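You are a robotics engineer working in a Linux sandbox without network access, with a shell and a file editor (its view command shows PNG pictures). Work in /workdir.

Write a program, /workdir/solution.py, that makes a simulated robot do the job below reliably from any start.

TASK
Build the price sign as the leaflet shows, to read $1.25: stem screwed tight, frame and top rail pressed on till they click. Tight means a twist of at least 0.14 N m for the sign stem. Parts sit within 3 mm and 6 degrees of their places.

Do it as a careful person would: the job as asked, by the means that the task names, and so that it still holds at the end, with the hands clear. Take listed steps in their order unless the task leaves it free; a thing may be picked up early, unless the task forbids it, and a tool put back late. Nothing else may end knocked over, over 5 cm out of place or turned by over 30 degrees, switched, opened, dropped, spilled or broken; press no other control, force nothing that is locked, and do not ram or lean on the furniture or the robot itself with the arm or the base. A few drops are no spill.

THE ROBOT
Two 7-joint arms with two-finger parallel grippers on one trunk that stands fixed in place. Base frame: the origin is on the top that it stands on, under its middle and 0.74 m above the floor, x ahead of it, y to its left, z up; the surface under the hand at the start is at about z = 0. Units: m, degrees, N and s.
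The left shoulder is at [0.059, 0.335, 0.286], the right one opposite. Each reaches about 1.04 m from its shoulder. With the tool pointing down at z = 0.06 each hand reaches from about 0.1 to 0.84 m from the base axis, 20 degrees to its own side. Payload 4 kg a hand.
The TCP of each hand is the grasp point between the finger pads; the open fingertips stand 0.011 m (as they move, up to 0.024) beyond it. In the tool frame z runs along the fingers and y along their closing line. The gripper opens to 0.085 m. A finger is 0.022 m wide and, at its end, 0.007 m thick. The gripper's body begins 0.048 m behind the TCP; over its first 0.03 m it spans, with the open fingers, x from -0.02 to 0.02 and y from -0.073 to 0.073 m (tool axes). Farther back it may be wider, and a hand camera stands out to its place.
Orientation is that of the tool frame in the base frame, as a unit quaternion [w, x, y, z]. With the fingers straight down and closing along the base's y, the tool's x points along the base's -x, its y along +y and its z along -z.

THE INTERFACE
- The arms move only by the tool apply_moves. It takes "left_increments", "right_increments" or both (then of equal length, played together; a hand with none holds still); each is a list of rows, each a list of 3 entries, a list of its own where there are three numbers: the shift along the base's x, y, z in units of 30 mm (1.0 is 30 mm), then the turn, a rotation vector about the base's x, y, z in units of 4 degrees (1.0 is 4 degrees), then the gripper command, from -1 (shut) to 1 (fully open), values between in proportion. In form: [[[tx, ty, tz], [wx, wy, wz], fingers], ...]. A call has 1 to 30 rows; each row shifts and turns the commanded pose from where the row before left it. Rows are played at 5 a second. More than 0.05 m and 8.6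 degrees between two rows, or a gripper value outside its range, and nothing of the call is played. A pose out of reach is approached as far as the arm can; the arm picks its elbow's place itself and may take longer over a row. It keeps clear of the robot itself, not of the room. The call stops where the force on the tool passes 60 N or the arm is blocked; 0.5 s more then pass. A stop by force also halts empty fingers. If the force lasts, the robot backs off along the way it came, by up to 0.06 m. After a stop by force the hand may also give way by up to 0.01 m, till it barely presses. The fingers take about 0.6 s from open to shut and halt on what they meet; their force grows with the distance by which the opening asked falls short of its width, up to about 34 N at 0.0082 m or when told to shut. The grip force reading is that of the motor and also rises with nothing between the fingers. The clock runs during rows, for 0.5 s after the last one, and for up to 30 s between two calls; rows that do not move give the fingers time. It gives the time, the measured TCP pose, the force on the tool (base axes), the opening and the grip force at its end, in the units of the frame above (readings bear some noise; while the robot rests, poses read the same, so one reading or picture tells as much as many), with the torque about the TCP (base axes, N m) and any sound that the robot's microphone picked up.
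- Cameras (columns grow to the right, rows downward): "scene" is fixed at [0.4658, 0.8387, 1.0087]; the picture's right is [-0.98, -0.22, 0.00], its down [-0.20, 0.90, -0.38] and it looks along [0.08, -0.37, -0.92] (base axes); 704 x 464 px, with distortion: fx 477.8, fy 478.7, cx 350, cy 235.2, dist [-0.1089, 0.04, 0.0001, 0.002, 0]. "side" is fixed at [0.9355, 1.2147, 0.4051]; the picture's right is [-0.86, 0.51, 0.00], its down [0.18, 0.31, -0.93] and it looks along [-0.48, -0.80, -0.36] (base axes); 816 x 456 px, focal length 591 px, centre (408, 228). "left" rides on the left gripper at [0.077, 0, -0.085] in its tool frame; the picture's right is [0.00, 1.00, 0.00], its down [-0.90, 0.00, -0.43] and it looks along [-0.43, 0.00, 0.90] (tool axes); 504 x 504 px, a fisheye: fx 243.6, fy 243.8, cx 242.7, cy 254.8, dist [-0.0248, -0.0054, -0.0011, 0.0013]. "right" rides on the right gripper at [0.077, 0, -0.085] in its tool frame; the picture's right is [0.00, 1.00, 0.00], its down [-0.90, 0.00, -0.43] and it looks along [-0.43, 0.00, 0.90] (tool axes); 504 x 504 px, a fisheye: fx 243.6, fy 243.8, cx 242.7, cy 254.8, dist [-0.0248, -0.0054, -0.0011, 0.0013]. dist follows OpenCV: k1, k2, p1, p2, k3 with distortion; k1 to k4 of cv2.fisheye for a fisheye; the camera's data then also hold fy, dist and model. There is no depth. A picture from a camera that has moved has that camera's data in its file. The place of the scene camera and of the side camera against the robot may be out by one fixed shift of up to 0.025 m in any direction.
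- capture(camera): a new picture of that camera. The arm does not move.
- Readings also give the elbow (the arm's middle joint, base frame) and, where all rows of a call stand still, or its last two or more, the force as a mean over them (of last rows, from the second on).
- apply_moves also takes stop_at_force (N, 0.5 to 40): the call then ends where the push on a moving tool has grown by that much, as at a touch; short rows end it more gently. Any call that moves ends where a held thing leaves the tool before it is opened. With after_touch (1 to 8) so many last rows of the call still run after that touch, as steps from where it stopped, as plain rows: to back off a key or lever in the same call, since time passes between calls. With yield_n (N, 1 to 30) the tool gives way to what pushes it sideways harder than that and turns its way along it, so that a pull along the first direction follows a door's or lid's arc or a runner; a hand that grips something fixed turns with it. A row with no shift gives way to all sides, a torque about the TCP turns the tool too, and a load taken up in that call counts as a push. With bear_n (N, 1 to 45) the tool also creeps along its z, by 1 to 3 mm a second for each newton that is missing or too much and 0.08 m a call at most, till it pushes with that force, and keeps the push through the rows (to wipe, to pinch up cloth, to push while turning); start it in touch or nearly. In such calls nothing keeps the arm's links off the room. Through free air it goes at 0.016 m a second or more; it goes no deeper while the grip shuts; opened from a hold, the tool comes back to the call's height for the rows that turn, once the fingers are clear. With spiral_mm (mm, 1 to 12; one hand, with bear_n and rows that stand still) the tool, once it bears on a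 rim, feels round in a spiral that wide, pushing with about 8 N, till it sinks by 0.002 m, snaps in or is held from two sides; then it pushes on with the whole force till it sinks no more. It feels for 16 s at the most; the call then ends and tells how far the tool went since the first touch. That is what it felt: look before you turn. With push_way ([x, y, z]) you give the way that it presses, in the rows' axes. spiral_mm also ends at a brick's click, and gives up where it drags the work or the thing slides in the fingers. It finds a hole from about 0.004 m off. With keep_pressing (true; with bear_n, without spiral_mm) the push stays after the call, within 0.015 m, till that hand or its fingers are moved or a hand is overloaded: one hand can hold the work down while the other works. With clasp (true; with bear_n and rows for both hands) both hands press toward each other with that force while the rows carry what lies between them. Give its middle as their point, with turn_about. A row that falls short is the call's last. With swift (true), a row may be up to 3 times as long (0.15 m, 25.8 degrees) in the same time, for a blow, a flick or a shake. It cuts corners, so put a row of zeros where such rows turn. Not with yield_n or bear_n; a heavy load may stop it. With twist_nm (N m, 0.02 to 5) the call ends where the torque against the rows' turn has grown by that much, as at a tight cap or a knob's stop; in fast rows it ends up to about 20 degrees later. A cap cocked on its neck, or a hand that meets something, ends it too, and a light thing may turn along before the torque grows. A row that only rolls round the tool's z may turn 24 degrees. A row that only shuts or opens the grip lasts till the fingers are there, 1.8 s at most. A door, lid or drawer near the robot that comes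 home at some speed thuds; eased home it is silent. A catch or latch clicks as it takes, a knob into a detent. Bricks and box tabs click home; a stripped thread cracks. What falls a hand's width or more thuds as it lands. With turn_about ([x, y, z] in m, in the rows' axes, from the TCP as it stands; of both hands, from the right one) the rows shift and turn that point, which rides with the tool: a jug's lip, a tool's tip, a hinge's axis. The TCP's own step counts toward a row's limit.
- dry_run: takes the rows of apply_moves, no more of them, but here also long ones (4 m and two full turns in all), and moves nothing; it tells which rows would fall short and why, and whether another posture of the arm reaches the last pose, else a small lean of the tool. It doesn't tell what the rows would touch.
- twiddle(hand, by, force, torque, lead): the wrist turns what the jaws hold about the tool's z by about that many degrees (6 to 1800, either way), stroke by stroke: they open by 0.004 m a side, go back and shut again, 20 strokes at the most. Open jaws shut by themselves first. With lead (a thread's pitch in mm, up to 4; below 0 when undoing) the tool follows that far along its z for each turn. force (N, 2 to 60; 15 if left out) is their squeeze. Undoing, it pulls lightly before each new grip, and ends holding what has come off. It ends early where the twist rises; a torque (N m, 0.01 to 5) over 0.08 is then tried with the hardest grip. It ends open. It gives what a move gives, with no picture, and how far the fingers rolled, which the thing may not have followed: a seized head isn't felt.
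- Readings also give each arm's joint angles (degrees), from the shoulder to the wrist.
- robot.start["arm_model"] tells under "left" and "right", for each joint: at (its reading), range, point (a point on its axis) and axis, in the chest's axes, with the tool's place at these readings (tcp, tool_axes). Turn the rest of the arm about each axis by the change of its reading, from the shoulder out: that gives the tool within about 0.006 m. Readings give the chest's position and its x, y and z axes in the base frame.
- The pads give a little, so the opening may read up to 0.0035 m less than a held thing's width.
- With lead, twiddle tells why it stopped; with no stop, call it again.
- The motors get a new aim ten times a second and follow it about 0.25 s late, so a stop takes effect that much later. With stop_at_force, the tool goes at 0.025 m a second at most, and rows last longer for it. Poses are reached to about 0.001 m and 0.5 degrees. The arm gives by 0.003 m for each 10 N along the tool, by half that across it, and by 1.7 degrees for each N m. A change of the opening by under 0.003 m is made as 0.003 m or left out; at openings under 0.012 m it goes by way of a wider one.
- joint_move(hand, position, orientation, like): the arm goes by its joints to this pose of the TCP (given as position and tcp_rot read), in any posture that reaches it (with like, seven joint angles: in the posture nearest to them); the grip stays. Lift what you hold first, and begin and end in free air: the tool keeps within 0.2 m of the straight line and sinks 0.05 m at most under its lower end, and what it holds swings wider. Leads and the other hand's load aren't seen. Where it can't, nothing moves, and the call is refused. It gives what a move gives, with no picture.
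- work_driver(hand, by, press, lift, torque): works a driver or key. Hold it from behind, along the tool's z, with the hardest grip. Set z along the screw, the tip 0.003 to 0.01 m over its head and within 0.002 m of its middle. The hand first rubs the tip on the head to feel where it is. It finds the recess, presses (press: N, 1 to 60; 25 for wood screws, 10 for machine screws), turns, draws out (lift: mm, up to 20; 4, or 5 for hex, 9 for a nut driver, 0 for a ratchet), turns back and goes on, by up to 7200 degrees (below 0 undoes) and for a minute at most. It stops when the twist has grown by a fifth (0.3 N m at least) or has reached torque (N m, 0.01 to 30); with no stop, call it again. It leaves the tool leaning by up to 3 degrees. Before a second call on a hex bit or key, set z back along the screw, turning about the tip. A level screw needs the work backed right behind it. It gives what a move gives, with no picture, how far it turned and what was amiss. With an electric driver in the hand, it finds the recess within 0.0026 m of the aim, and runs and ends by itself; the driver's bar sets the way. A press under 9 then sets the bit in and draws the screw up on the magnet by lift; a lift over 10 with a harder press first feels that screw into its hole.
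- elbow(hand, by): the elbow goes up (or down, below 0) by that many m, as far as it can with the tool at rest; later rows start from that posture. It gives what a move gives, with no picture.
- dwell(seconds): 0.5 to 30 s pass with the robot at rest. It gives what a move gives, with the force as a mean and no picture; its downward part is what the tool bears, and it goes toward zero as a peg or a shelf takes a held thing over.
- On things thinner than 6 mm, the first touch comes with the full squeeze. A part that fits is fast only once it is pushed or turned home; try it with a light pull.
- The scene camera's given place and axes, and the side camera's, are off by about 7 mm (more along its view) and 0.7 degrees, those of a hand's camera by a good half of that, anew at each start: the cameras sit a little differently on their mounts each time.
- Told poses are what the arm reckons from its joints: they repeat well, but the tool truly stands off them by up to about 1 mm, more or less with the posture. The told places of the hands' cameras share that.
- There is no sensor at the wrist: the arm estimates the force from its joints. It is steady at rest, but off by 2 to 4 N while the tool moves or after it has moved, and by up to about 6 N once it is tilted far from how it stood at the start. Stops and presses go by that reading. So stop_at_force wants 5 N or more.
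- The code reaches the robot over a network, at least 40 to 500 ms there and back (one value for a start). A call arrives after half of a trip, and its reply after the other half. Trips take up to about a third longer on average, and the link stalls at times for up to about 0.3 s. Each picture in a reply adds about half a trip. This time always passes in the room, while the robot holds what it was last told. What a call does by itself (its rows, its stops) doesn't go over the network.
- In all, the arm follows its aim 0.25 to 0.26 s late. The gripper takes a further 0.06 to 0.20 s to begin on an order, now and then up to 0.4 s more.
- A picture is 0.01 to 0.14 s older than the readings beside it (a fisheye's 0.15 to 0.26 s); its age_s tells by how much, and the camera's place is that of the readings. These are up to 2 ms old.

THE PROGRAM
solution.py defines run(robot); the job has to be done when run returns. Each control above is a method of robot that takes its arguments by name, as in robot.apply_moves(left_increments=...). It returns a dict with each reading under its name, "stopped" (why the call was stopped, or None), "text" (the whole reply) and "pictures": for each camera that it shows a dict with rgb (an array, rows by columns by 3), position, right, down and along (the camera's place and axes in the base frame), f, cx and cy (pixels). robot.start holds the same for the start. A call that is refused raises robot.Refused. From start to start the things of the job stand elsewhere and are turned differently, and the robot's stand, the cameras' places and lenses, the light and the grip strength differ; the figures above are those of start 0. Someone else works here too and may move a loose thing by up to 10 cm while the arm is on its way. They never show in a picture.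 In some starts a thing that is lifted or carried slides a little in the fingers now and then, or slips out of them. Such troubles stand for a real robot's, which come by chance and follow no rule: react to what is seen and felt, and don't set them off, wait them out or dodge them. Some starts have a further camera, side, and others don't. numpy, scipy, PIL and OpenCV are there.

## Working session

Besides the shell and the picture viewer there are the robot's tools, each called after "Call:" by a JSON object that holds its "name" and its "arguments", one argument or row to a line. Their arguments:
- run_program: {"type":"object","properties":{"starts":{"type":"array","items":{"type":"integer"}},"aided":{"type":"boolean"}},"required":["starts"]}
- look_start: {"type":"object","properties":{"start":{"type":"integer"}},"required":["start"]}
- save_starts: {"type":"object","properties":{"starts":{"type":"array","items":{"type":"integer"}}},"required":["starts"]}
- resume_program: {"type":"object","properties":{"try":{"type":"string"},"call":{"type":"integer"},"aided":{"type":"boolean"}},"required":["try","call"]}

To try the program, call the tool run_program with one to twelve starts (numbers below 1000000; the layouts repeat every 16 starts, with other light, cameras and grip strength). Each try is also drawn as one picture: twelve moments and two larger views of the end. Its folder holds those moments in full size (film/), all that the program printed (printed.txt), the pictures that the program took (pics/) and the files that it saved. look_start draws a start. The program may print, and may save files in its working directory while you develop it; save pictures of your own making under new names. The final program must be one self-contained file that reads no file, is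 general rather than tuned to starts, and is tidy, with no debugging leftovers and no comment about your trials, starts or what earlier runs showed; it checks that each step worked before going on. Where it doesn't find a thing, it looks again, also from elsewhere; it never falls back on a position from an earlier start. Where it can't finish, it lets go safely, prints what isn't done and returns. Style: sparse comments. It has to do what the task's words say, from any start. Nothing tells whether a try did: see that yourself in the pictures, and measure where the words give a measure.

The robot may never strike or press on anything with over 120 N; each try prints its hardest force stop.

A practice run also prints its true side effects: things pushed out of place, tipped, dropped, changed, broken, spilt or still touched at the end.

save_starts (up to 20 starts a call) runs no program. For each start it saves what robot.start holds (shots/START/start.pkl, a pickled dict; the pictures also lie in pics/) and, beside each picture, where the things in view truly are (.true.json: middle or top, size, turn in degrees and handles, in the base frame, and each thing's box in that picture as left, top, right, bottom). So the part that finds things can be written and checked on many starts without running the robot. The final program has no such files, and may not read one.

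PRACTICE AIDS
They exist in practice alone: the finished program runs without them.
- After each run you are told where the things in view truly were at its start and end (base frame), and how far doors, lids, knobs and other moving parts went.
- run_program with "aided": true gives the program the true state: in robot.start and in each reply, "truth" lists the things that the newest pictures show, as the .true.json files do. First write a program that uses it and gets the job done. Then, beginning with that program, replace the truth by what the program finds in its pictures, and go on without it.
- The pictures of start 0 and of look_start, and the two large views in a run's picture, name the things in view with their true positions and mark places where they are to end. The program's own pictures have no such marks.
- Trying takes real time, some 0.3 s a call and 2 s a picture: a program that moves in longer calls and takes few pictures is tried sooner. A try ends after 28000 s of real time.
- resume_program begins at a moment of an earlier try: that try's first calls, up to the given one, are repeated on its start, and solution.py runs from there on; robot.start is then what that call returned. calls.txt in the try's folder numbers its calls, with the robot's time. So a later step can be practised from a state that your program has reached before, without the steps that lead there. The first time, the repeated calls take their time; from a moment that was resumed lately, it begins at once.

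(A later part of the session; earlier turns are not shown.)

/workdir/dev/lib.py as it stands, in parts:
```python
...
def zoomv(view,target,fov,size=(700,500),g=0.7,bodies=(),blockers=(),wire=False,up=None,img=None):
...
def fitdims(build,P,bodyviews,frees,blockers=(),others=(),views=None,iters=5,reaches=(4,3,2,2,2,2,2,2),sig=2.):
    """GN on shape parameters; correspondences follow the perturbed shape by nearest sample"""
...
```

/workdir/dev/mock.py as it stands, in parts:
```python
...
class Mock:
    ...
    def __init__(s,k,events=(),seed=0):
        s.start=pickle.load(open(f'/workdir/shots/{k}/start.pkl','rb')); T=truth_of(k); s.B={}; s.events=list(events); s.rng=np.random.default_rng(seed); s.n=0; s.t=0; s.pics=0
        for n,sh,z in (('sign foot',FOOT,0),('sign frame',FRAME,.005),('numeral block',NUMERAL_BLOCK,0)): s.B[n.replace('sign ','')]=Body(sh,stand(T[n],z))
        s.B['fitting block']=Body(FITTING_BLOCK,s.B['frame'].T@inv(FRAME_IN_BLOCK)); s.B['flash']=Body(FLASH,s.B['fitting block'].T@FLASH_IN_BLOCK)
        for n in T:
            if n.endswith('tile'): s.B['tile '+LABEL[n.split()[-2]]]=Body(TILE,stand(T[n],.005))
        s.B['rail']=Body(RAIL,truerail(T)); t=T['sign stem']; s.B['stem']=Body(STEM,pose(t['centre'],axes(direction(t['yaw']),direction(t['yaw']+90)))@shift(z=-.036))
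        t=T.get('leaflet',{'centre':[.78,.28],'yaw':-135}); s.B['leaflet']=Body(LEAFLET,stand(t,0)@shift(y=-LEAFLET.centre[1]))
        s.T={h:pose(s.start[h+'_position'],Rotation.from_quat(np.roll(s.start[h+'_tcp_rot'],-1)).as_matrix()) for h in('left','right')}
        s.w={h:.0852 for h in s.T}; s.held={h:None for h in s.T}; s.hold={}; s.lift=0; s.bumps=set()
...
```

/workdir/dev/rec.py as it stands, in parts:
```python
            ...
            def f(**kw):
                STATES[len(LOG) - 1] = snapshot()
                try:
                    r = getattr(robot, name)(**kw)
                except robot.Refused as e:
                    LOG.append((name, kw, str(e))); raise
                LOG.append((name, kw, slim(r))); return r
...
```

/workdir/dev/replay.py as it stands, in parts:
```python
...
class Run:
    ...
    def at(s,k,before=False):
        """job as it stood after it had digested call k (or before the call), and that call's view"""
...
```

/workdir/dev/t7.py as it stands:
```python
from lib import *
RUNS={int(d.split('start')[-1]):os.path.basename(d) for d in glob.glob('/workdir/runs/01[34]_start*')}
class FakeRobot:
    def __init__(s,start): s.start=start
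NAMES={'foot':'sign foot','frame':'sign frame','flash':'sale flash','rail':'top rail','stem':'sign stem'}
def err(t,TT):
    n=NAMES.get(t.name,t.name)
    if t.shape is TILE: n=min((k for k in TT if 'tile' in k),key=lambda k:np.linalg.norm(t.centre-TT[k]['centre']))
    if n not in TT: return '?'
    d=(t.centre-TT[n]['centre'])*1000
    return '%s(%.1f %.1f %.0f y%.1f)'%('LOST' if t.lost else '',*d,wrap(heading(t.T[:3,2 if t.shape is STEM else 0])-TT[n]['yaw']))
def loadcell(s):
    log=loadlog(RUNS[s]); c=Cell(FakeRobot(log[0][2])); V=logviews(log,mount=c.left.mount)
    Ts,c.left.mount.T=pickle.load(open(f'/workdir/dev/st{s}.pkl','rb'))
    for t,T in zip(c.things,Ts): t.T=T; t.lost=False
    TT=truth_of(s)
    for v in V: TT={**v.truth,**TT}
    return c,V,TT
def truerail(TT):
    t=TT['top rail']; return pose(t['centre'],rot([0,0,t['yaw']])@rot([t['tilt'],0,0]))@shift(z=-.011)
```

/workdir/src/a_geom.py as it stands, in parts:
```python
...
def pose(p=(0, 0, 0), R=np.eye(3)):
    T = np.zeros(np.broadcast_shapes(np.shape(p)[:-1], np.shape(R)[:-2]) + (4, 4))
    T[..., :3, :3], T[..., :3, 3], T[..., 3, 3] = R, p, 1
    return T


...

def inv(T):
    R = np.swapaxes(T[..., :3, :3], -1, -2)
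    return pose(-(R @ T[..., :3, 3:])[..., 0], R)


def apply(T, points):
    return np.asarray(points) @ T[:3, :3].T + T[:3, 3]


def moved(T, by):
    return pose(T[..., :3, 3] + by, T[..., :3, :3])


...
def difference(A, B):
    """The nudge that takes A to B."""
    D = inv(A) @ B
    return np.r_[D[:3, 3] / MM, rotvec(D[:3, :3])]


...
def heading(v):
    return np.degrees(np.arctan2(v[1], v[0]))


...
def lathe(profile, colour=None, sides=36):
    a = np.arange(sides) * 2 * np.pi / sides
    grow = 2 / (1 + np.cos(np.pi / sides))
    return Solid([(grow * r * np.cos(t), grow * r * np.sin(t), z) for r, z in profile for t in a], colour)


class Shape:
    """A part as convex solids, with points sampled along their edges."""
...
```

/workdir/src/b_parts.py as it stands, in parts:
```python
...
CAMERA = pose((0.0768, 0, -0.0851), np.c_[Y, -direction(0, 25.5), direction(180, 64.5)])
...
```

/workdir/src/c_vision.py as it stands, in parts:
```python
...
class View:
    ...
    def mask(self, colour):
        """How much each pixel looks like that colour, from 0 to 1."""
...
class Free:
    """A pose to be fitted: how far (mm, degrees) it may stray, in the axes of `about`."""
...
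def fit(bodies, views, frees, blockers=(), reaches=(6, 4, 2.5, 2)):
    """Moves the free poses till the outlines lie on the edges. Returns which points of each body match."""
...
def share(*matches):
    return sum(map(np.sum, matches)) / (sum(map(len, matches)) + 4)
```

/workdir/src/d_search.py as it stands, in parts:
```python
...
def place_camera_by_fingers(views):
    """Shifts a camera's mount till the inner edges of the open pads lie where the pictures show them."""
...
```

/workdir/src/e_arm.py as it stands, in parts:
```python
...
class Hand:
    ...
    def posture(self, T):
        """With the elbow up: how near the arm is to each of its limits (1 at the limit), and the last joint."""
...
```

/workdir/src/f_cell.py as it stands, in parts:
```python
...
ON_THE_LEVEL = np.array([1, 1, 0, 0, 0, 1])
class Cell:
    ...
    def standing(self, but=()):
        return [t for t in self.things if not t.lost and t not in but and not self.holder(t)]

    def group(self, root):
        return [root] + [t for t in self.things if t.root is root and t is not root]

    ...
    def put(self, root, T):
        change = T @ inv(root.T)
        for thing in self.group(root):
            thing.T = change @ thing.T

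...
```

View /tmp/a.png

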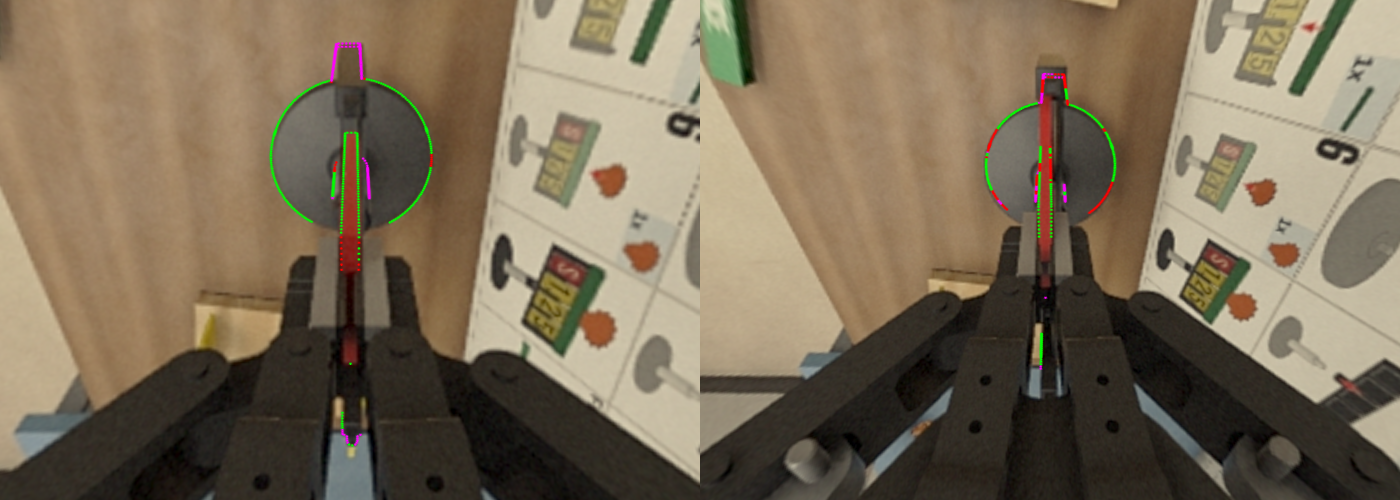

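```bash
cd /workdir/dev && cat > t19.py <<'E'
from replay import *
r=Run('017_start1')
for k in (111,161,170,171,176,178,179,180,187,189,192):
    n,kw,x=r.log[k]
    if 'left_joint angles' in x:
        j,_=r.at(k); print(k,x['left_joint angles'],x['left_elbow'],j.left.posture(j.left.T)[0],j.left.posture(j.left.T)[1],difference(j.left.aim,j.left.T))
print(r.log[178][2]['text'][:900]); print(r.log[179][2]['text'][:600])
print([ (a,b) for a,b in zip(r.log[0][2]['arm_model']['left']['at'],r.log[0][2]['arm_model']['left']['range'])])
for k,(n,kw,x) in enumerate(r.log):
    if isinstance(x,dict) and x.get('pictures') and 'truth' in x:
        t={t['name']:t for t in x['truth']}
        if 'sign foot' in t: print(k,t['sign foot']['centre'],t['sign foot']['yaw'],t.get('sign frame',{}).get('centre'),t.get('sign frame',{}).get('yaw'))
E
OMP_NUM_THREADS=1 python t19.py
```

```text
111 [-0.1, 50.2, 43.5, 42.7, -32.1, 95.2, -16.8] [0.3861, 0.338, 0.5519] [0.84 0.   0.64 0.21] -31.495853635041673 [ 0.54 -0.39  0.15 -0.03  0.02  0.09]
161 [-11.3, 56.9, 22.6, 30.9, -24.4, 104.8, -26.7] [0.406, 0.4051, 0.5139] [0.94 0.05 0.9  0.22] -33.30011028639671 [288.43 208.69 215.86  23.47 -14.34  11.38]
170 [-78.8, 17.6, -8.5, 105.5, -41.1, 69.2, 32.5] [0.079, 0.455, 0.687] [0.29 0.35 0.19 0.23] 34.467215869263114 [ 0.43 -0.07  0.42  0.17 -0.09 -0.03]
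176 [-169.4, -38.4, -117.6, 64.8, -35.8, 67.3, 28.4] [0.3188, 0.2659, 0.6118] [0.51 0.09 0.02 0.02] -2.366314268334855 [ 0.44 -0.3  -0.06 -0.   -0.24 -0.15]
178 [-175.3, -49.8, -91.7, 66.5, -69.0, 87.9, 42.2] [0.383, 0.292, 0.553] [0.48 0.04 0.03 0.04] 6.744130918865124 [  8.89 114.    11.65  17.12   8.61  17.32]
179 [-175.2, -52.3, -86.9, 66.7, -73.2, 91.1, 43.4] [0.394, 0.2911, 0.5381] [0.47 0.04 0.03 0.05] 6.920019095070091 [  8.13 113.04  11.07  17.08   8.71  17.33]
180 [-175.2, -52.3, -86.9, 66.7, -73.2, 91.1, 43.4] [0.394, 0.2911, 0.5381] [0.47 0.04 0.03 0.05] 6.914673355579519 [449.5   -9.73  89.92   8.8    9.68  12.81]
187 [-175.4, -53.0, -85.4, 67.0, -75.0, 92.5, 44.2] [0.3982, 0.2919, 0.5341] [0.47 0.04 0.03 0.05] 7.75147776476357 [  7.73 113.42  11.38  16.48   8.58  17.5 ]
189 [-175.3, -51.4, -88.4, 67.4, -72.3, 90.2, 43.5] [0.3911, 0.2909, 0.5429] [0.46 0.04 0.03 0.05] 7.455770007167919 [  28.1    51.76 -209.64   -0.      0.      0.  ]
192 [-175.3, -57.2, -83.1, 70.5, -80.0, 92.0, 47.3] [0.4149, 0.2899, 0.508] [0.41 0.05 0.15 0.06] 8.872095785221076 [0. 0. 0. 0. 0. 0.]
t: 488.9
left_position: [0.6289, 0.6062, 0.3374]
left_tcp_rot: [-0.022, 0.961, 0.187, 0.2]
left_force: [0.1, -0.4, 0.7]
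left_moment: [-0.07, 0.27, 0.14]
left_width: 0.004
left_grasp_force: 26.9
left_joint angles: [-175.3, -49.8, -91.7, 66.5, -69.0, 87.9, 42.2]
left_elbow: [0.383, 0.292, 0.553]
left hand out of reach, approached as far as the arm can: row 3 (row 3: joint 1 at its end (1 is at the shoulder); short by 0.016 m and 4.0 degrees)
right_position: [0.3013, -0.0405, 0.2993]
right_tcp_rot: [-0.002, 1.0, 0.001, -0.001]
right_force: [1.0, 0.2, 0.6]
right_moment: [0.22, 0.33, 0.1]
right_width: 0.0852
right_grasp_force: 0.1
right_joint angles: [75.6, 10.8, 31.3, 97.3, -6.0, 73.4, -42.9]
right_elbow: [0.0859, -0.2521, 0.6991]
left joints allow a turn about the tool's z of: [130.0, -220.0]
chest position: [0.0001, 0.0001, 0.2856]
chest axes: [[1.0, 0.0, 0.0], [0.0, 1.0, 0.0], [0.0, 0.0, 
t: 489.7
left_position: [0.6276, 0.6066, 0.3374]
left_tcp_rot: [-0.022, 0.961, 0.187, 0.201]
left_force: [-0.5, -0.9, 0.4]
left_moment: [0.12, 0.07, 0.43]
left_width: 0.004
left_grasp_force: 26.6
left_joint angles: [-175.2, -52.3, -86.9, 66.7, -73.2, 91.1, 43.4]
left_elbow: [0.394, 0.2911, 0.5381]
left hand out of reach, approached as far as the arm can: row 1 (row 1: joint 1 at its end (1 is at the shoulder); short by 0.018 m and 4.0 degrees)
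right_position: [0.3012, -0.0404, 0.2992]
right_tcp_rot: [-0.002, 1.0, 0.001, -0.001]
right_force: [1.2, 0.1, 0.8]
right_moment: [0.25, 0.36, 0.09]
righ
[(-12.05, [-175.0, 175.0]), (10.04, [-126.0, 126.0]), (26.17, [-175.0, 175.0]), (88.77, [2.0, 145.0]), (-4.34, [-175.0, 175.0]), (82.35, [-117.0, 117.0]), (-141.48, [-175.0, 175.0])]
0 [0.619, 0.431, 0.016] -151.0 [0.802, 0.561, 0.059] -145.0
3 [0.619, 0.431, 0.016] -151.0 [0.802, 0.561, 0.059] -145.0
5 [0.619, 0.431, 0.016] -151.0 [0.802, 0.561, 0.059] -145.0
7 [0.619, 0.431, 0.016] -151.0 [0.802, 0.561, 0.059] -145.0
9 [0.619, 0.431, 0.016] -151.0 [0.802, 0.561, 0.059] -145.0
11 [0.619, 0.431, 0.016] -151.0 [0.802, 0.561, 0.059] -145.0
13 [0.619, 0.431, 0.016] -151.0 [0.802, 0.561, 0.059] -145.0
15 [0.619, 0.431, 0.016] -151.0 [0.802, 0.561, 0.059] -145.0
17 [0.619, 0.431, 0.016] -151.0 [0.802, 0.561, 0.059] -145.0
20 [0.619, 0.431, 0.016] -151.0 [0.802, 0.561, 0.059] -145.0
27 [0.619, 0.431, 0.016] -151.0 [0.802, 0.561, 0.059] -145.0
36 [0.619, 0.431, 0.016] -151.0 [0.802, 0.561, 0.059] -145.0
40 [0.619, 0.431, 0.016] -151.0 [0.802, 0.561, 0.059] -145.0
43 [0.619, 0.431, 0.016] -151.0 [0.802, 0.561, 0.059] -145.0
51 [0.619, 0.431, 0.016] -151.0 [0.802, 0.561, 0.059] -145.0
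53 [0.619, 0.431, 0.016] -151.0 [0.802, 0.561, 0.059] -145.0
61 [0.618, 0.431, 0.016] -151.0 [0.802, 0.561, 0.059] -145.0
64 [0.618, 0.431, 0.016] -151.0 [0.802, 0.561, 0.059] -145.0
79 [0.619, 0.431, 0.016] -152.0 [0.802, 0.561, 0.059] -145.0
82 [0.619, 0.431, 0.016] -152.0 [0.802, 0.561, 0.059] -145.0
89 [0.619, 0.431, 0.016] -152.0 [0.617, 0.431, 0.165] -135.0
91 [0.619, 0.431, 0.016] -152.0 [0.618, 0.431, 0.154] -135.0
102 [0.616, 0.429, 0.016] -151.0 [0.616, 0.429, 0.129] -135.0
105 [0.616, 0.429, 0.016] -151.0 [0.616, 0.429, 0.129] -135.0
112 [0.616, 0.429, 0.016] -151.0 [0.616, 0.429, 0.129] -135.0
116 [0.618, 0.431, 0.022] -152.0 [0.626, 0.439, 0.134] -135.0
124 [0.618, 0.431, 0.021] -151.0 [0.626, 0.437, 0.134] -135.0
130 [0.619, 0.428, 0.016] -149.0 [0.619, 0.428, 0.129] -132.0
132 [0.619, 0.428, 0.016] -149.0 [0.619, 0.428, 0.129] -132.0
134 [0.619, 0.428, 0.016] -149.0 [0.619, 0.428, 0.129] -132.0
137 [0.619, 0.428, 0.016] -149.0 [0.619, 0.428, 0.129] -132.0
139 [0.619, 0.428, 0.016] -149.0 [0.619, 0.428, 0.129] -132.0
141 [0.619, 0.428, 0.016] -149.0 [0.619, 0.428, 0.129] -132.0
145 [0.62, 0.429, 0.019] -148.0 [0.624, 0.434, 0.132] -132.0
153 [0.622, 0.429, 0.018] -147.0 [0.624, 0.432, 0.131] -131.0
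163 [0.625, 0.429, 0.016] -144.0 [0.625, 0.429, 0.129] -128.0
165 [0.625, 0.429, 0.016] -144.0 [0.625, 0.429, 0.129] -128.0
167 [0.625, 0.429, 0.016] -144.0 [0.625, 0.429, 0.129] -128.0
169 [0.625, 0.429, 0.016] -144.0 [0.625, 0.429, 0.129] -128.0
171 [0.625, 0.429, 0.016] -144.0 [0.625, 0.429, 0.129] -128.0
173 [0.625, 0.429, 0.016] -144.0 [0.625, 0.429, 0.129] -128.0
175 [0.625, 0.429, 0.016] -144.0 [0.625, 0.429, 0.129] -128.0
177 [0.625, 0.429, 0.016] -144.0 [0.625, 0.429, 0.129] -128.0
182 [0.625, 0.429, 0.016] -144.0 [0.625, 0.429, 0.129] -128.0
184 [0.625, 0.429, 0.016] -144.0 [0.625, 0.429, 0.129] -128.0
186 [0.625, 0.429, 0.016] -144.0 [0.625, 0.429, 0.129] -128.0
```

```bash
cd /workdir/dev && cat > t20.py <<'E'
from replay import *
r=Run('017_start1')
j,_=r.at(13); m=j.left.mount
def view(k):
    jj,v=r.at(k); v.mount=m; return v
print('mount0',difference(np.eye(4),m.T))
ks=[k for k,(n,kw,x) in enumerate(r.log) if n=='capture' and k<=105]; print(ks)
V={k:view(k) for k in ks}
for k in ks: print(k,V[k].tool[:3,3],V[k].tool[:3,2],'%.0f'%heading(V[k].tool[:3,0]))
def errs():
    for root,name,kk in ((j.numeral_block,'numeral block',ks),(j.fitting_block,'fitting block',[k for k in ks if k<=82])):
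        out=[]
        for k in kk:
            T=root.T; g=j.group(root); f=Free(g,3*ON_THE_LEVEL); h=fit(g,[V[k]],[f],j.standing(g),(4,3,2,2)); n=sum(map(len,h.values()))
            if n>150 and share(*h.values())>.6: out.append('%d:(%.1f %.1f)'%(k,*(root.T-T)[:2,3]*1000))
            j.put(root,T)
        print(name,*out)
errs()
groups=[j.group(j.numeral_block),j.group(j.fitting_block)]; B=sum(groups,[])
vs=[V[k] for k in ks if k<=82]
for i in range(3):
    frees=[Free(g,3*np.array([1,1,.3,0,0,1])) for g in groups]+[Free([m],[.3]*3+[.5]*3,inv(CAMERA))]
    fit(B,vs,frees,j.standing(B),(3,2,2)); print([f.value for f in frees],frees[-1].doubt)
    place_camera_by_fingers([V[k] for k in ks[:5]]); print('mount',difference(np.eye(4),m.T))
errs()
E
OMP_NUM_THREADS=1 python t20.py
```

```text
mount0 [ 0.73 -0.79 -4.05  0.09 -0.04  0.02]
[3, 5, 7, 9, 11, 13, 15, 17, 20, 27, 36, 40, 43, 51, 53, 61, 64, 79, 82, 89, 91, 102, 105]
3 [0.35 0.39 0.33] [ 0.36  0.03 -0.93] 111
5 [0.43 0.34 0.35] [ 0.09  0.22 -0.97] 15
7 [0.62 0.57 0.34] [ 0.16  0.18 -0.97] 16
9 [0.6  0.73 0.29] [ 0.53 -0.13 -0.84] 44
11 [0.37 0.6  0.29] [ 0.56 -0.28 -0.78] 58
13 [0.41 0.38 0.18] [ 0.25 -0.4  -0.88] 143
15 [0.65 0.66 0.14] [ 0.53 -0.04 -0.85] 126
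17 [0.64 0.64 0.13] [ 0.21  0.1  -0.97] 48
20 [0.69 0.66 0.1 ] [ 0.07  0.25 -0.97] 75
27 [0.58 0.61 0.08] [-0.13  0.23 -0.97] 120
36 [0.53 0.56 0.1 ] [ 0.3   0.66 -0.69] 135
40 [0.55 0.55 0.13] [ 0.13  0.22 -0.97] 78
43 [0.56 0.66 0.09] [ 0.25 -0.43 -0.87] -60
51 [0.61 0.44 0.1 ] [ 0.48 -0.72 -0.5 ] 123
53 [0.61 0.44 0.08] [ 0.48 -0.72 -0.5 ] 124
61 [0.58 0.47 0.16] [ 0.56 -0.56 -0.62] 136
64 [0.62 0.43 0.14] [-0.  0. -1.] 3
79 [0.71 0.59 0.16] [ 0.48 -0.39 -0.78] 42
82 [0.77 0.54 0.14] [ 0.33  0.23 -0.92] 35
89 [0.61 0.42 0.18] [ 0.28  0.29 -0.92] 45
91 [0.61 0.42 0.17] [ 0.29  0.29 -0.91] 45
102 [0.4  0.35 0.17] [ 0.22 -0.44 -0.87] 158
105 [0.4  0.31 0.15] [ 0.  0. -1.] 37
numeral block 3:(-1.0 1.7) 5:(0.4 1.9) 7:(-1.3 1.6) 11:(-0.7 0.1) 13:(0.0 -0.0) 43:(-1.3 0.6) 51:(0.6 1.4) 53:(0.6 1.0) 61:(0.6 0.4) 102:(0.1 -0.4) 105:(-0.0 0.7)
fitting block 3:(-1.6 0.5) 5:(0.6 0.2) 7:(-0.2 0.5) 9:(0.6 0.3) 11:(0.6 -1.8) 13:(0.9 -1.3) 15:(-0.2 -0.3) 17:(0.2 -0.2) 20:(0.5 0.1) 27:(-0.3 -0.0) 36:(1.5 0.4) 40:(1.0 0.2) 43:(0.2 -0.9) 51:(1.6 -0.6) 53:(1.7 -0.0) 61:(1.8 -1.3) 64:(1.2 -0.0) 79:(1.0 -1.0) 82:(0.9 0.4)
[array([-0.31,  0.62,  0.63,  0.21]), array([ 0.57, -0.03,  0.78,  0.03]), array([-0.11, -0.02, -1.1 , -0.03,  0.07, -0.12])] [0.06 0.07 0.08 0.02 0.02 0.01]
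mount [ 0.47 -0.68 -4.08  0.16  0.04 -0.08]
[array([-0.  ,  0.  ,  0.02,  0.  ]), array([-0.01,  0.  ,  0.02, -0.  ]), array([-0.13,  0.01, -1.12, -0.  ,  0.  , -0.  ])] [0.06 0.07 0.08 0.02 0.02 0.01]
mount [ 0.47 -0.68 -4.09  0.16  0.04 -0.08]
[array([ 0., -0.,  0., -0.]), array([-0.,  0., -0.,  0.]), array([-0.13,  0.02, -1.12, -0.  , -0.  , -0.  ])] [0.06 0.07 0.08 0.02 0.02 0.01]
mount [ 0.47 -0.68 -4.09  0.16  0.04 -0.08]
numeral block 3:(-0.8 1.6) 5:(1.1 1.5) 7:(0.6 -0.1)
fitting block 3:(-3.3 1.6) 5:(-0.1 0.7) 7:(-0.4 0.6) 9:(0.4 0.8) 11:(-0.4 -0.7) 13:(-2.3 0.1)/workdir/src/a_geom.py:138: RuntimeWarning: overflow encountered in matmul
  near = np.flatnonzero(to @ to - (rays @ to) ** 2 < (self.radius + 2 * abs(margin)) ** 2)
/workdir/src/a_geom.py:138: RuntimeWarning: invalid value encountered in subtract
  near = np.flatnonzero(to @ to - (rays @ to) ** 2 < (self.radius + 2 * abs(margin)) ** 2)
/workdir/src/c_vision.py:117: RuntimeWarning: overflow encountered in multiply
  pick = np.flatnonzero((sight * s.side_a).sum(1) * (sight * s.side_b).sum(1) < 0)
/workdir/src/a_geom.py:138: RuntimeWarning: overflow encountered in square
  near = np.flatnonzero(to @ to - (rays @ to) ** 2 < (self.radius + 2 * abs(margin)) ** 2)
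/workdir/src/f_cell.py:64: RuntimeWarning: overflow encountered in matmul
  thing.T = change @ thing.T
/workdir/src/a_geom.py:49: RuntimeWarning: invalid value encountered in matmul
  return np.asarray(points) @ T[:3, :3].T + T[:3, 3]
/workdir/src/a_geom.py:45: RuntimeWarning: invalid value encountered in matmul
  return pose(-(R @ T[..., :3, 3:])[..., 0], R)
/workdir/src/f_cell.py:62: RuntimeWarning: invalid value encountered in matmul
  change = T @ inv(root.T)
/workdir/src/f_cell.py:64: RuntimeWarning: invalid value encountered in matmul
  thing.T = change @ thing.T
numpy/linalg/_linalg.py:2828: RuntimeWarning: overflow encountered in multiply
  s = (x.conj() * x).real
/workdir/src/a_geom.py:45: RuntimeWarning: overflow encountered in matmul
  return pose(-(R @ T[..., :3, 3:])[..., 0], R)
/workdir/src/a_geom.py:138: RuntimeWarning: invalid value encountered in matmul
  near = np.flatnonzero(to @ to - (rays @ to) ** 2 < (self.radius + 2 * abs(margin)) ** 2)
/workdir/src/c_vision.py:117: RuntimeWarning: invalid value encountered in multiply
  pick = np.flatnonzero((sight * s.side_a).sum(1) * (sight * s.side_b).sum(1) < 0)
numpy/_core/_methods.py:51: RuntimeWarning: invalid value encountered in reduce
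  return umr_sum(a, axis, dtype, out, keepdims, initial, where)
/workdir/src/f_cell.py:62: RuntimeWarning: overflow encountered in matmul
  change = T @ inv(root.T)
```

```bash
cd /workdir/dev && sed -i 's/^    R = np.swapaxes(T\[..., :3, :3\], -1, -2)$/XXDEL/; s/^    return pose(-(R @ T\[..., :3, 3:\])\[..., 0\], R)$/XXDEL/; s/^def inv(T):$/inv = np.linalg.inv/' ../src/a_geom.py && sed -i '/^XXDEL$/d' ../src/a_geom.py && cat > t21.py <<'E'
from replay import *
r=Run('017_start1')
ims=[]
for k in (112,141):
    j,v=r.at(k); tg=apply(j.frame.T,np.array([-.085,0,.07]))
    a=zoomv(v,tg,36,(350,700),g=0.55,up=-v.T[:3,1]); b=zoomv(v,tg,36,(350,700),g=0.55,up=-v.T[:3,1],bodies=[j.frame],wire=True)
    ims+=[a,b]
cv2.imwrite('/tmp/a.png',np.hstack(ims))
E
OMP_NUM_THREADS=1 python t21.py
```

```text
(no output)
```

View /tmp/a.png

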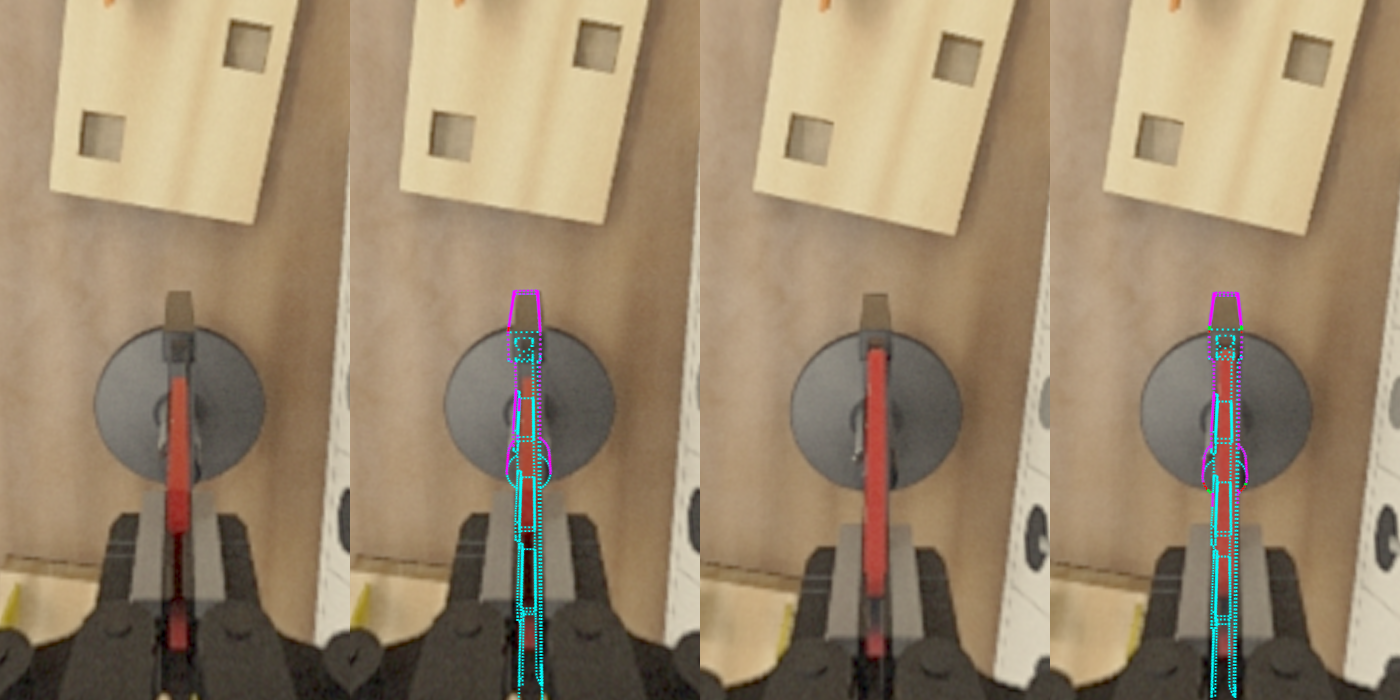

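```bash
cd /workdir/dev && cat > t21.py <<'E'
from replay import *
r=Run('017_start1')
ims=[]
for k in (51,61):
    j,v=r.at(k); j.put(j.foot,moved(j.foot.T,(np.array([.6175,.431,0])-j.foot.T[:3,3]))); tg=j.foot.centre
    a=zoomv(v,tg,48,(460,400),g=0.55); b=zoomv(v,tg,48,(460,400),g=0.55,bodies=[j.foot]); c=zoomv(v,tg,48,(460,400),g=1,img=np.repeat(v.mask('black')[...,None],3,2)*255)
    ims.append(np.hstack([a,b,c]))
cv2.imwrite('/tmp/a.png',np.vstack(ims))
E
OMP_NUM_THREADS=1 python t21.py
```

```text
(no output)
```

View /tmp/a.png

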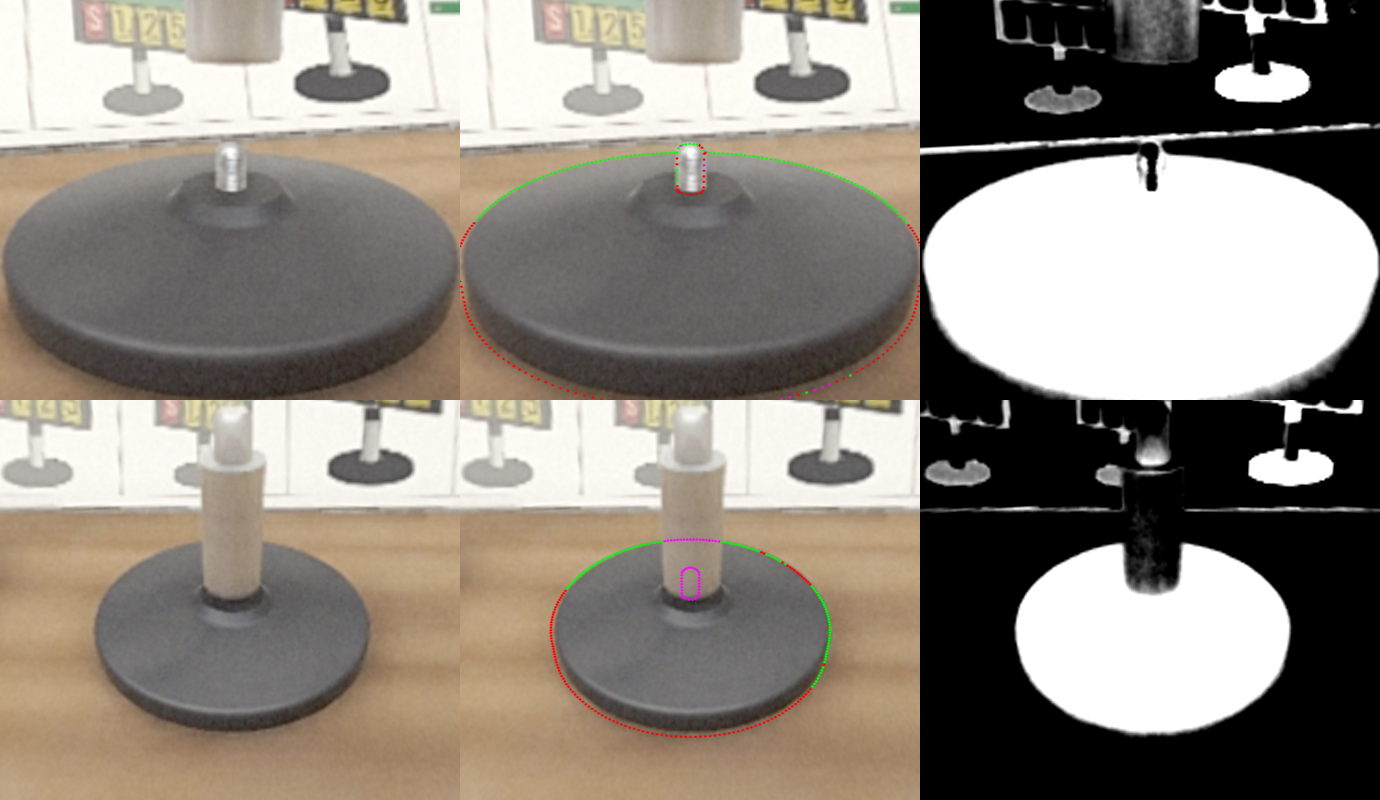

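```bash
cd /workdir/dev && cat > t22.py <<'E'
from replay import *
r=Run('017_start1')
j,_=r.at(13); m=j.left.mount
def view(k):
    jj,v=r.at(k); v.mount=m; return v
def build(P): return Shape([lathe([(P['r0'], P['z0']), (P['r1'], P['z1']), (P['r2'], P['z2']), (17, 15.5)], "black", 72),
              lathe([(16.5, 15), (13.5, 20)], "black", 24), lathe([(3.6, 20), (3.6, 31), (2.7, 32)], "shiny", 16)], 1.5)
def b2(P): return build(dict(r0=P['r'],z0=P['z0'],r1=P['r']-.1,z1=P['z1'],r2=P['r']-2.2,z2=P['z1']+2.1))
for ks in ([3,5,7,9,11,13,36,51,53],[3,5,7,9,11],[51,53],[13,36,51,53,43,40]):
    vs=[view(k) for k in ks]; j.foot.T=pose((.6175,.431,0))
    fitdims(b2,dict(r=59.6,z0=2.5,z1=10.4),[(j.foot,vs)],[Free([j.foot],[3,3,0,0,0,0])],j.standing([j.foot,j.stem])); print(ks,j.foot.T[:3,3]*1000)
for run in ('015_start*','016_start*','014_start*'):
    print(glob.glob('/workdir/runs/'+run))
E
OMP_NUM_THREADS=1 python t22.py; ls ../runs; python - <<'E'
import json
for t in json.load(open('/workdir/shots/1/pics/'+sorted(__import__('os').listdir('/workdir/shots/1/pics'))[2].split('.')[0]+'.true.json'))['things']: print(t['name'],t.get('size'),t.get('centre'))
E
```

```text
{'r': (np.float64(59.58), 0.06), 'z0': (np.float64(1.93), 0.11), 'z1': (np.float64(10.19), 0.07)} rms 0.4045132256436408
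[3, 5, 7, 9, 11, 13, 36, 51, 53] [618.13 430.07   0.  ]
{'r': (np.float64(60.17), 0.11), 'z0': (np.float64(3.08), 0.33), 'z1': (np.float64(10.01), 0.27)} rms 0.2877424641596753
[3, 5, 7, 9, 11] [616.86 431.48   0.  ]
{'r': (np.float64(59.45), 0.07), 'z0': (np.float64(2.22), 0.12), 'z1': (np.float64(10.34), 0.07)} rms 0.2510171292774261
[51, 53] [618.   430.36   0.  ]
{'r': (np.float64(59.64), 0.06), 'z0': (np.float64(2.01), 0.11), 'z1': (np.float64(10.17), 0.07)} rms 0.38280956631530166
[13, 36, 51, 53, 43, 40] [618.14 430.05   0.  ]
['/workdir/runs/015_start8', '/workdir/runs/015_start1']
['/workdir/runs/016_start1']
['/workdir/runs/014_start3', '/workdir/runs/014_start5', '/workdir/runs/014_start8', '/workdir/runs/014_start2', '/workdir/runs/014_start13', '/workdir/runs/014_start10', '/workdir/runs/014_start4', '/workdir/runs/014_start7']
002_start0
003_start7
004_start7
005_start0
006_start0
007_start0
008_start0
009_start0
010_start0
011_start0
012_start0
013_start0
013_start1
014_start10
014_start13
014_start2
014_start3
014_start4
014_start5
014_start7
014_start8
015_start1
015_start8
016_start1
017_start1
sign foot [0.12, 0.12, 0.032] [0.619, 0.431, 0.016]
sale flash [0.084, 0.003, 0.073] [0.791, 0.645, 0.044]
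dollar tile [0.04, 0.004, 0.066] [0.399, 0.307, 0.038]
numeral one tile [0.04, 0.004, 0.066] [0.498, 0.294, 0.038]
numeral two tile [0.04, 0.004, 0.066] [0.441, 0.251, 0.038]
numeral five tile [0.04, 0.004, 0.066] [0.415, 0.406, 0.038]
sign stem [0.024, 0.024, 0.072] [0.696, 0.687, 0.012]
sign frame [0.201, 0.024, 0.108] [0.802, 0.561, 0.059]
top rail [0.207, 0.016, 0.022] [0.586, 0.705, 0.008]
numeral nine tile [0.04, 0.004, 0.066] [0.357, 0.363, 0.038]
numeral seven tile [0.04, 0.004, 0.066] [0.456, 0.35, 0.038]
orange t-shirt None [0.089, 0.135, 0.035]
numeral block [0.13, 0.17, 0.019] [0.428, 0.328, 0.01]
```

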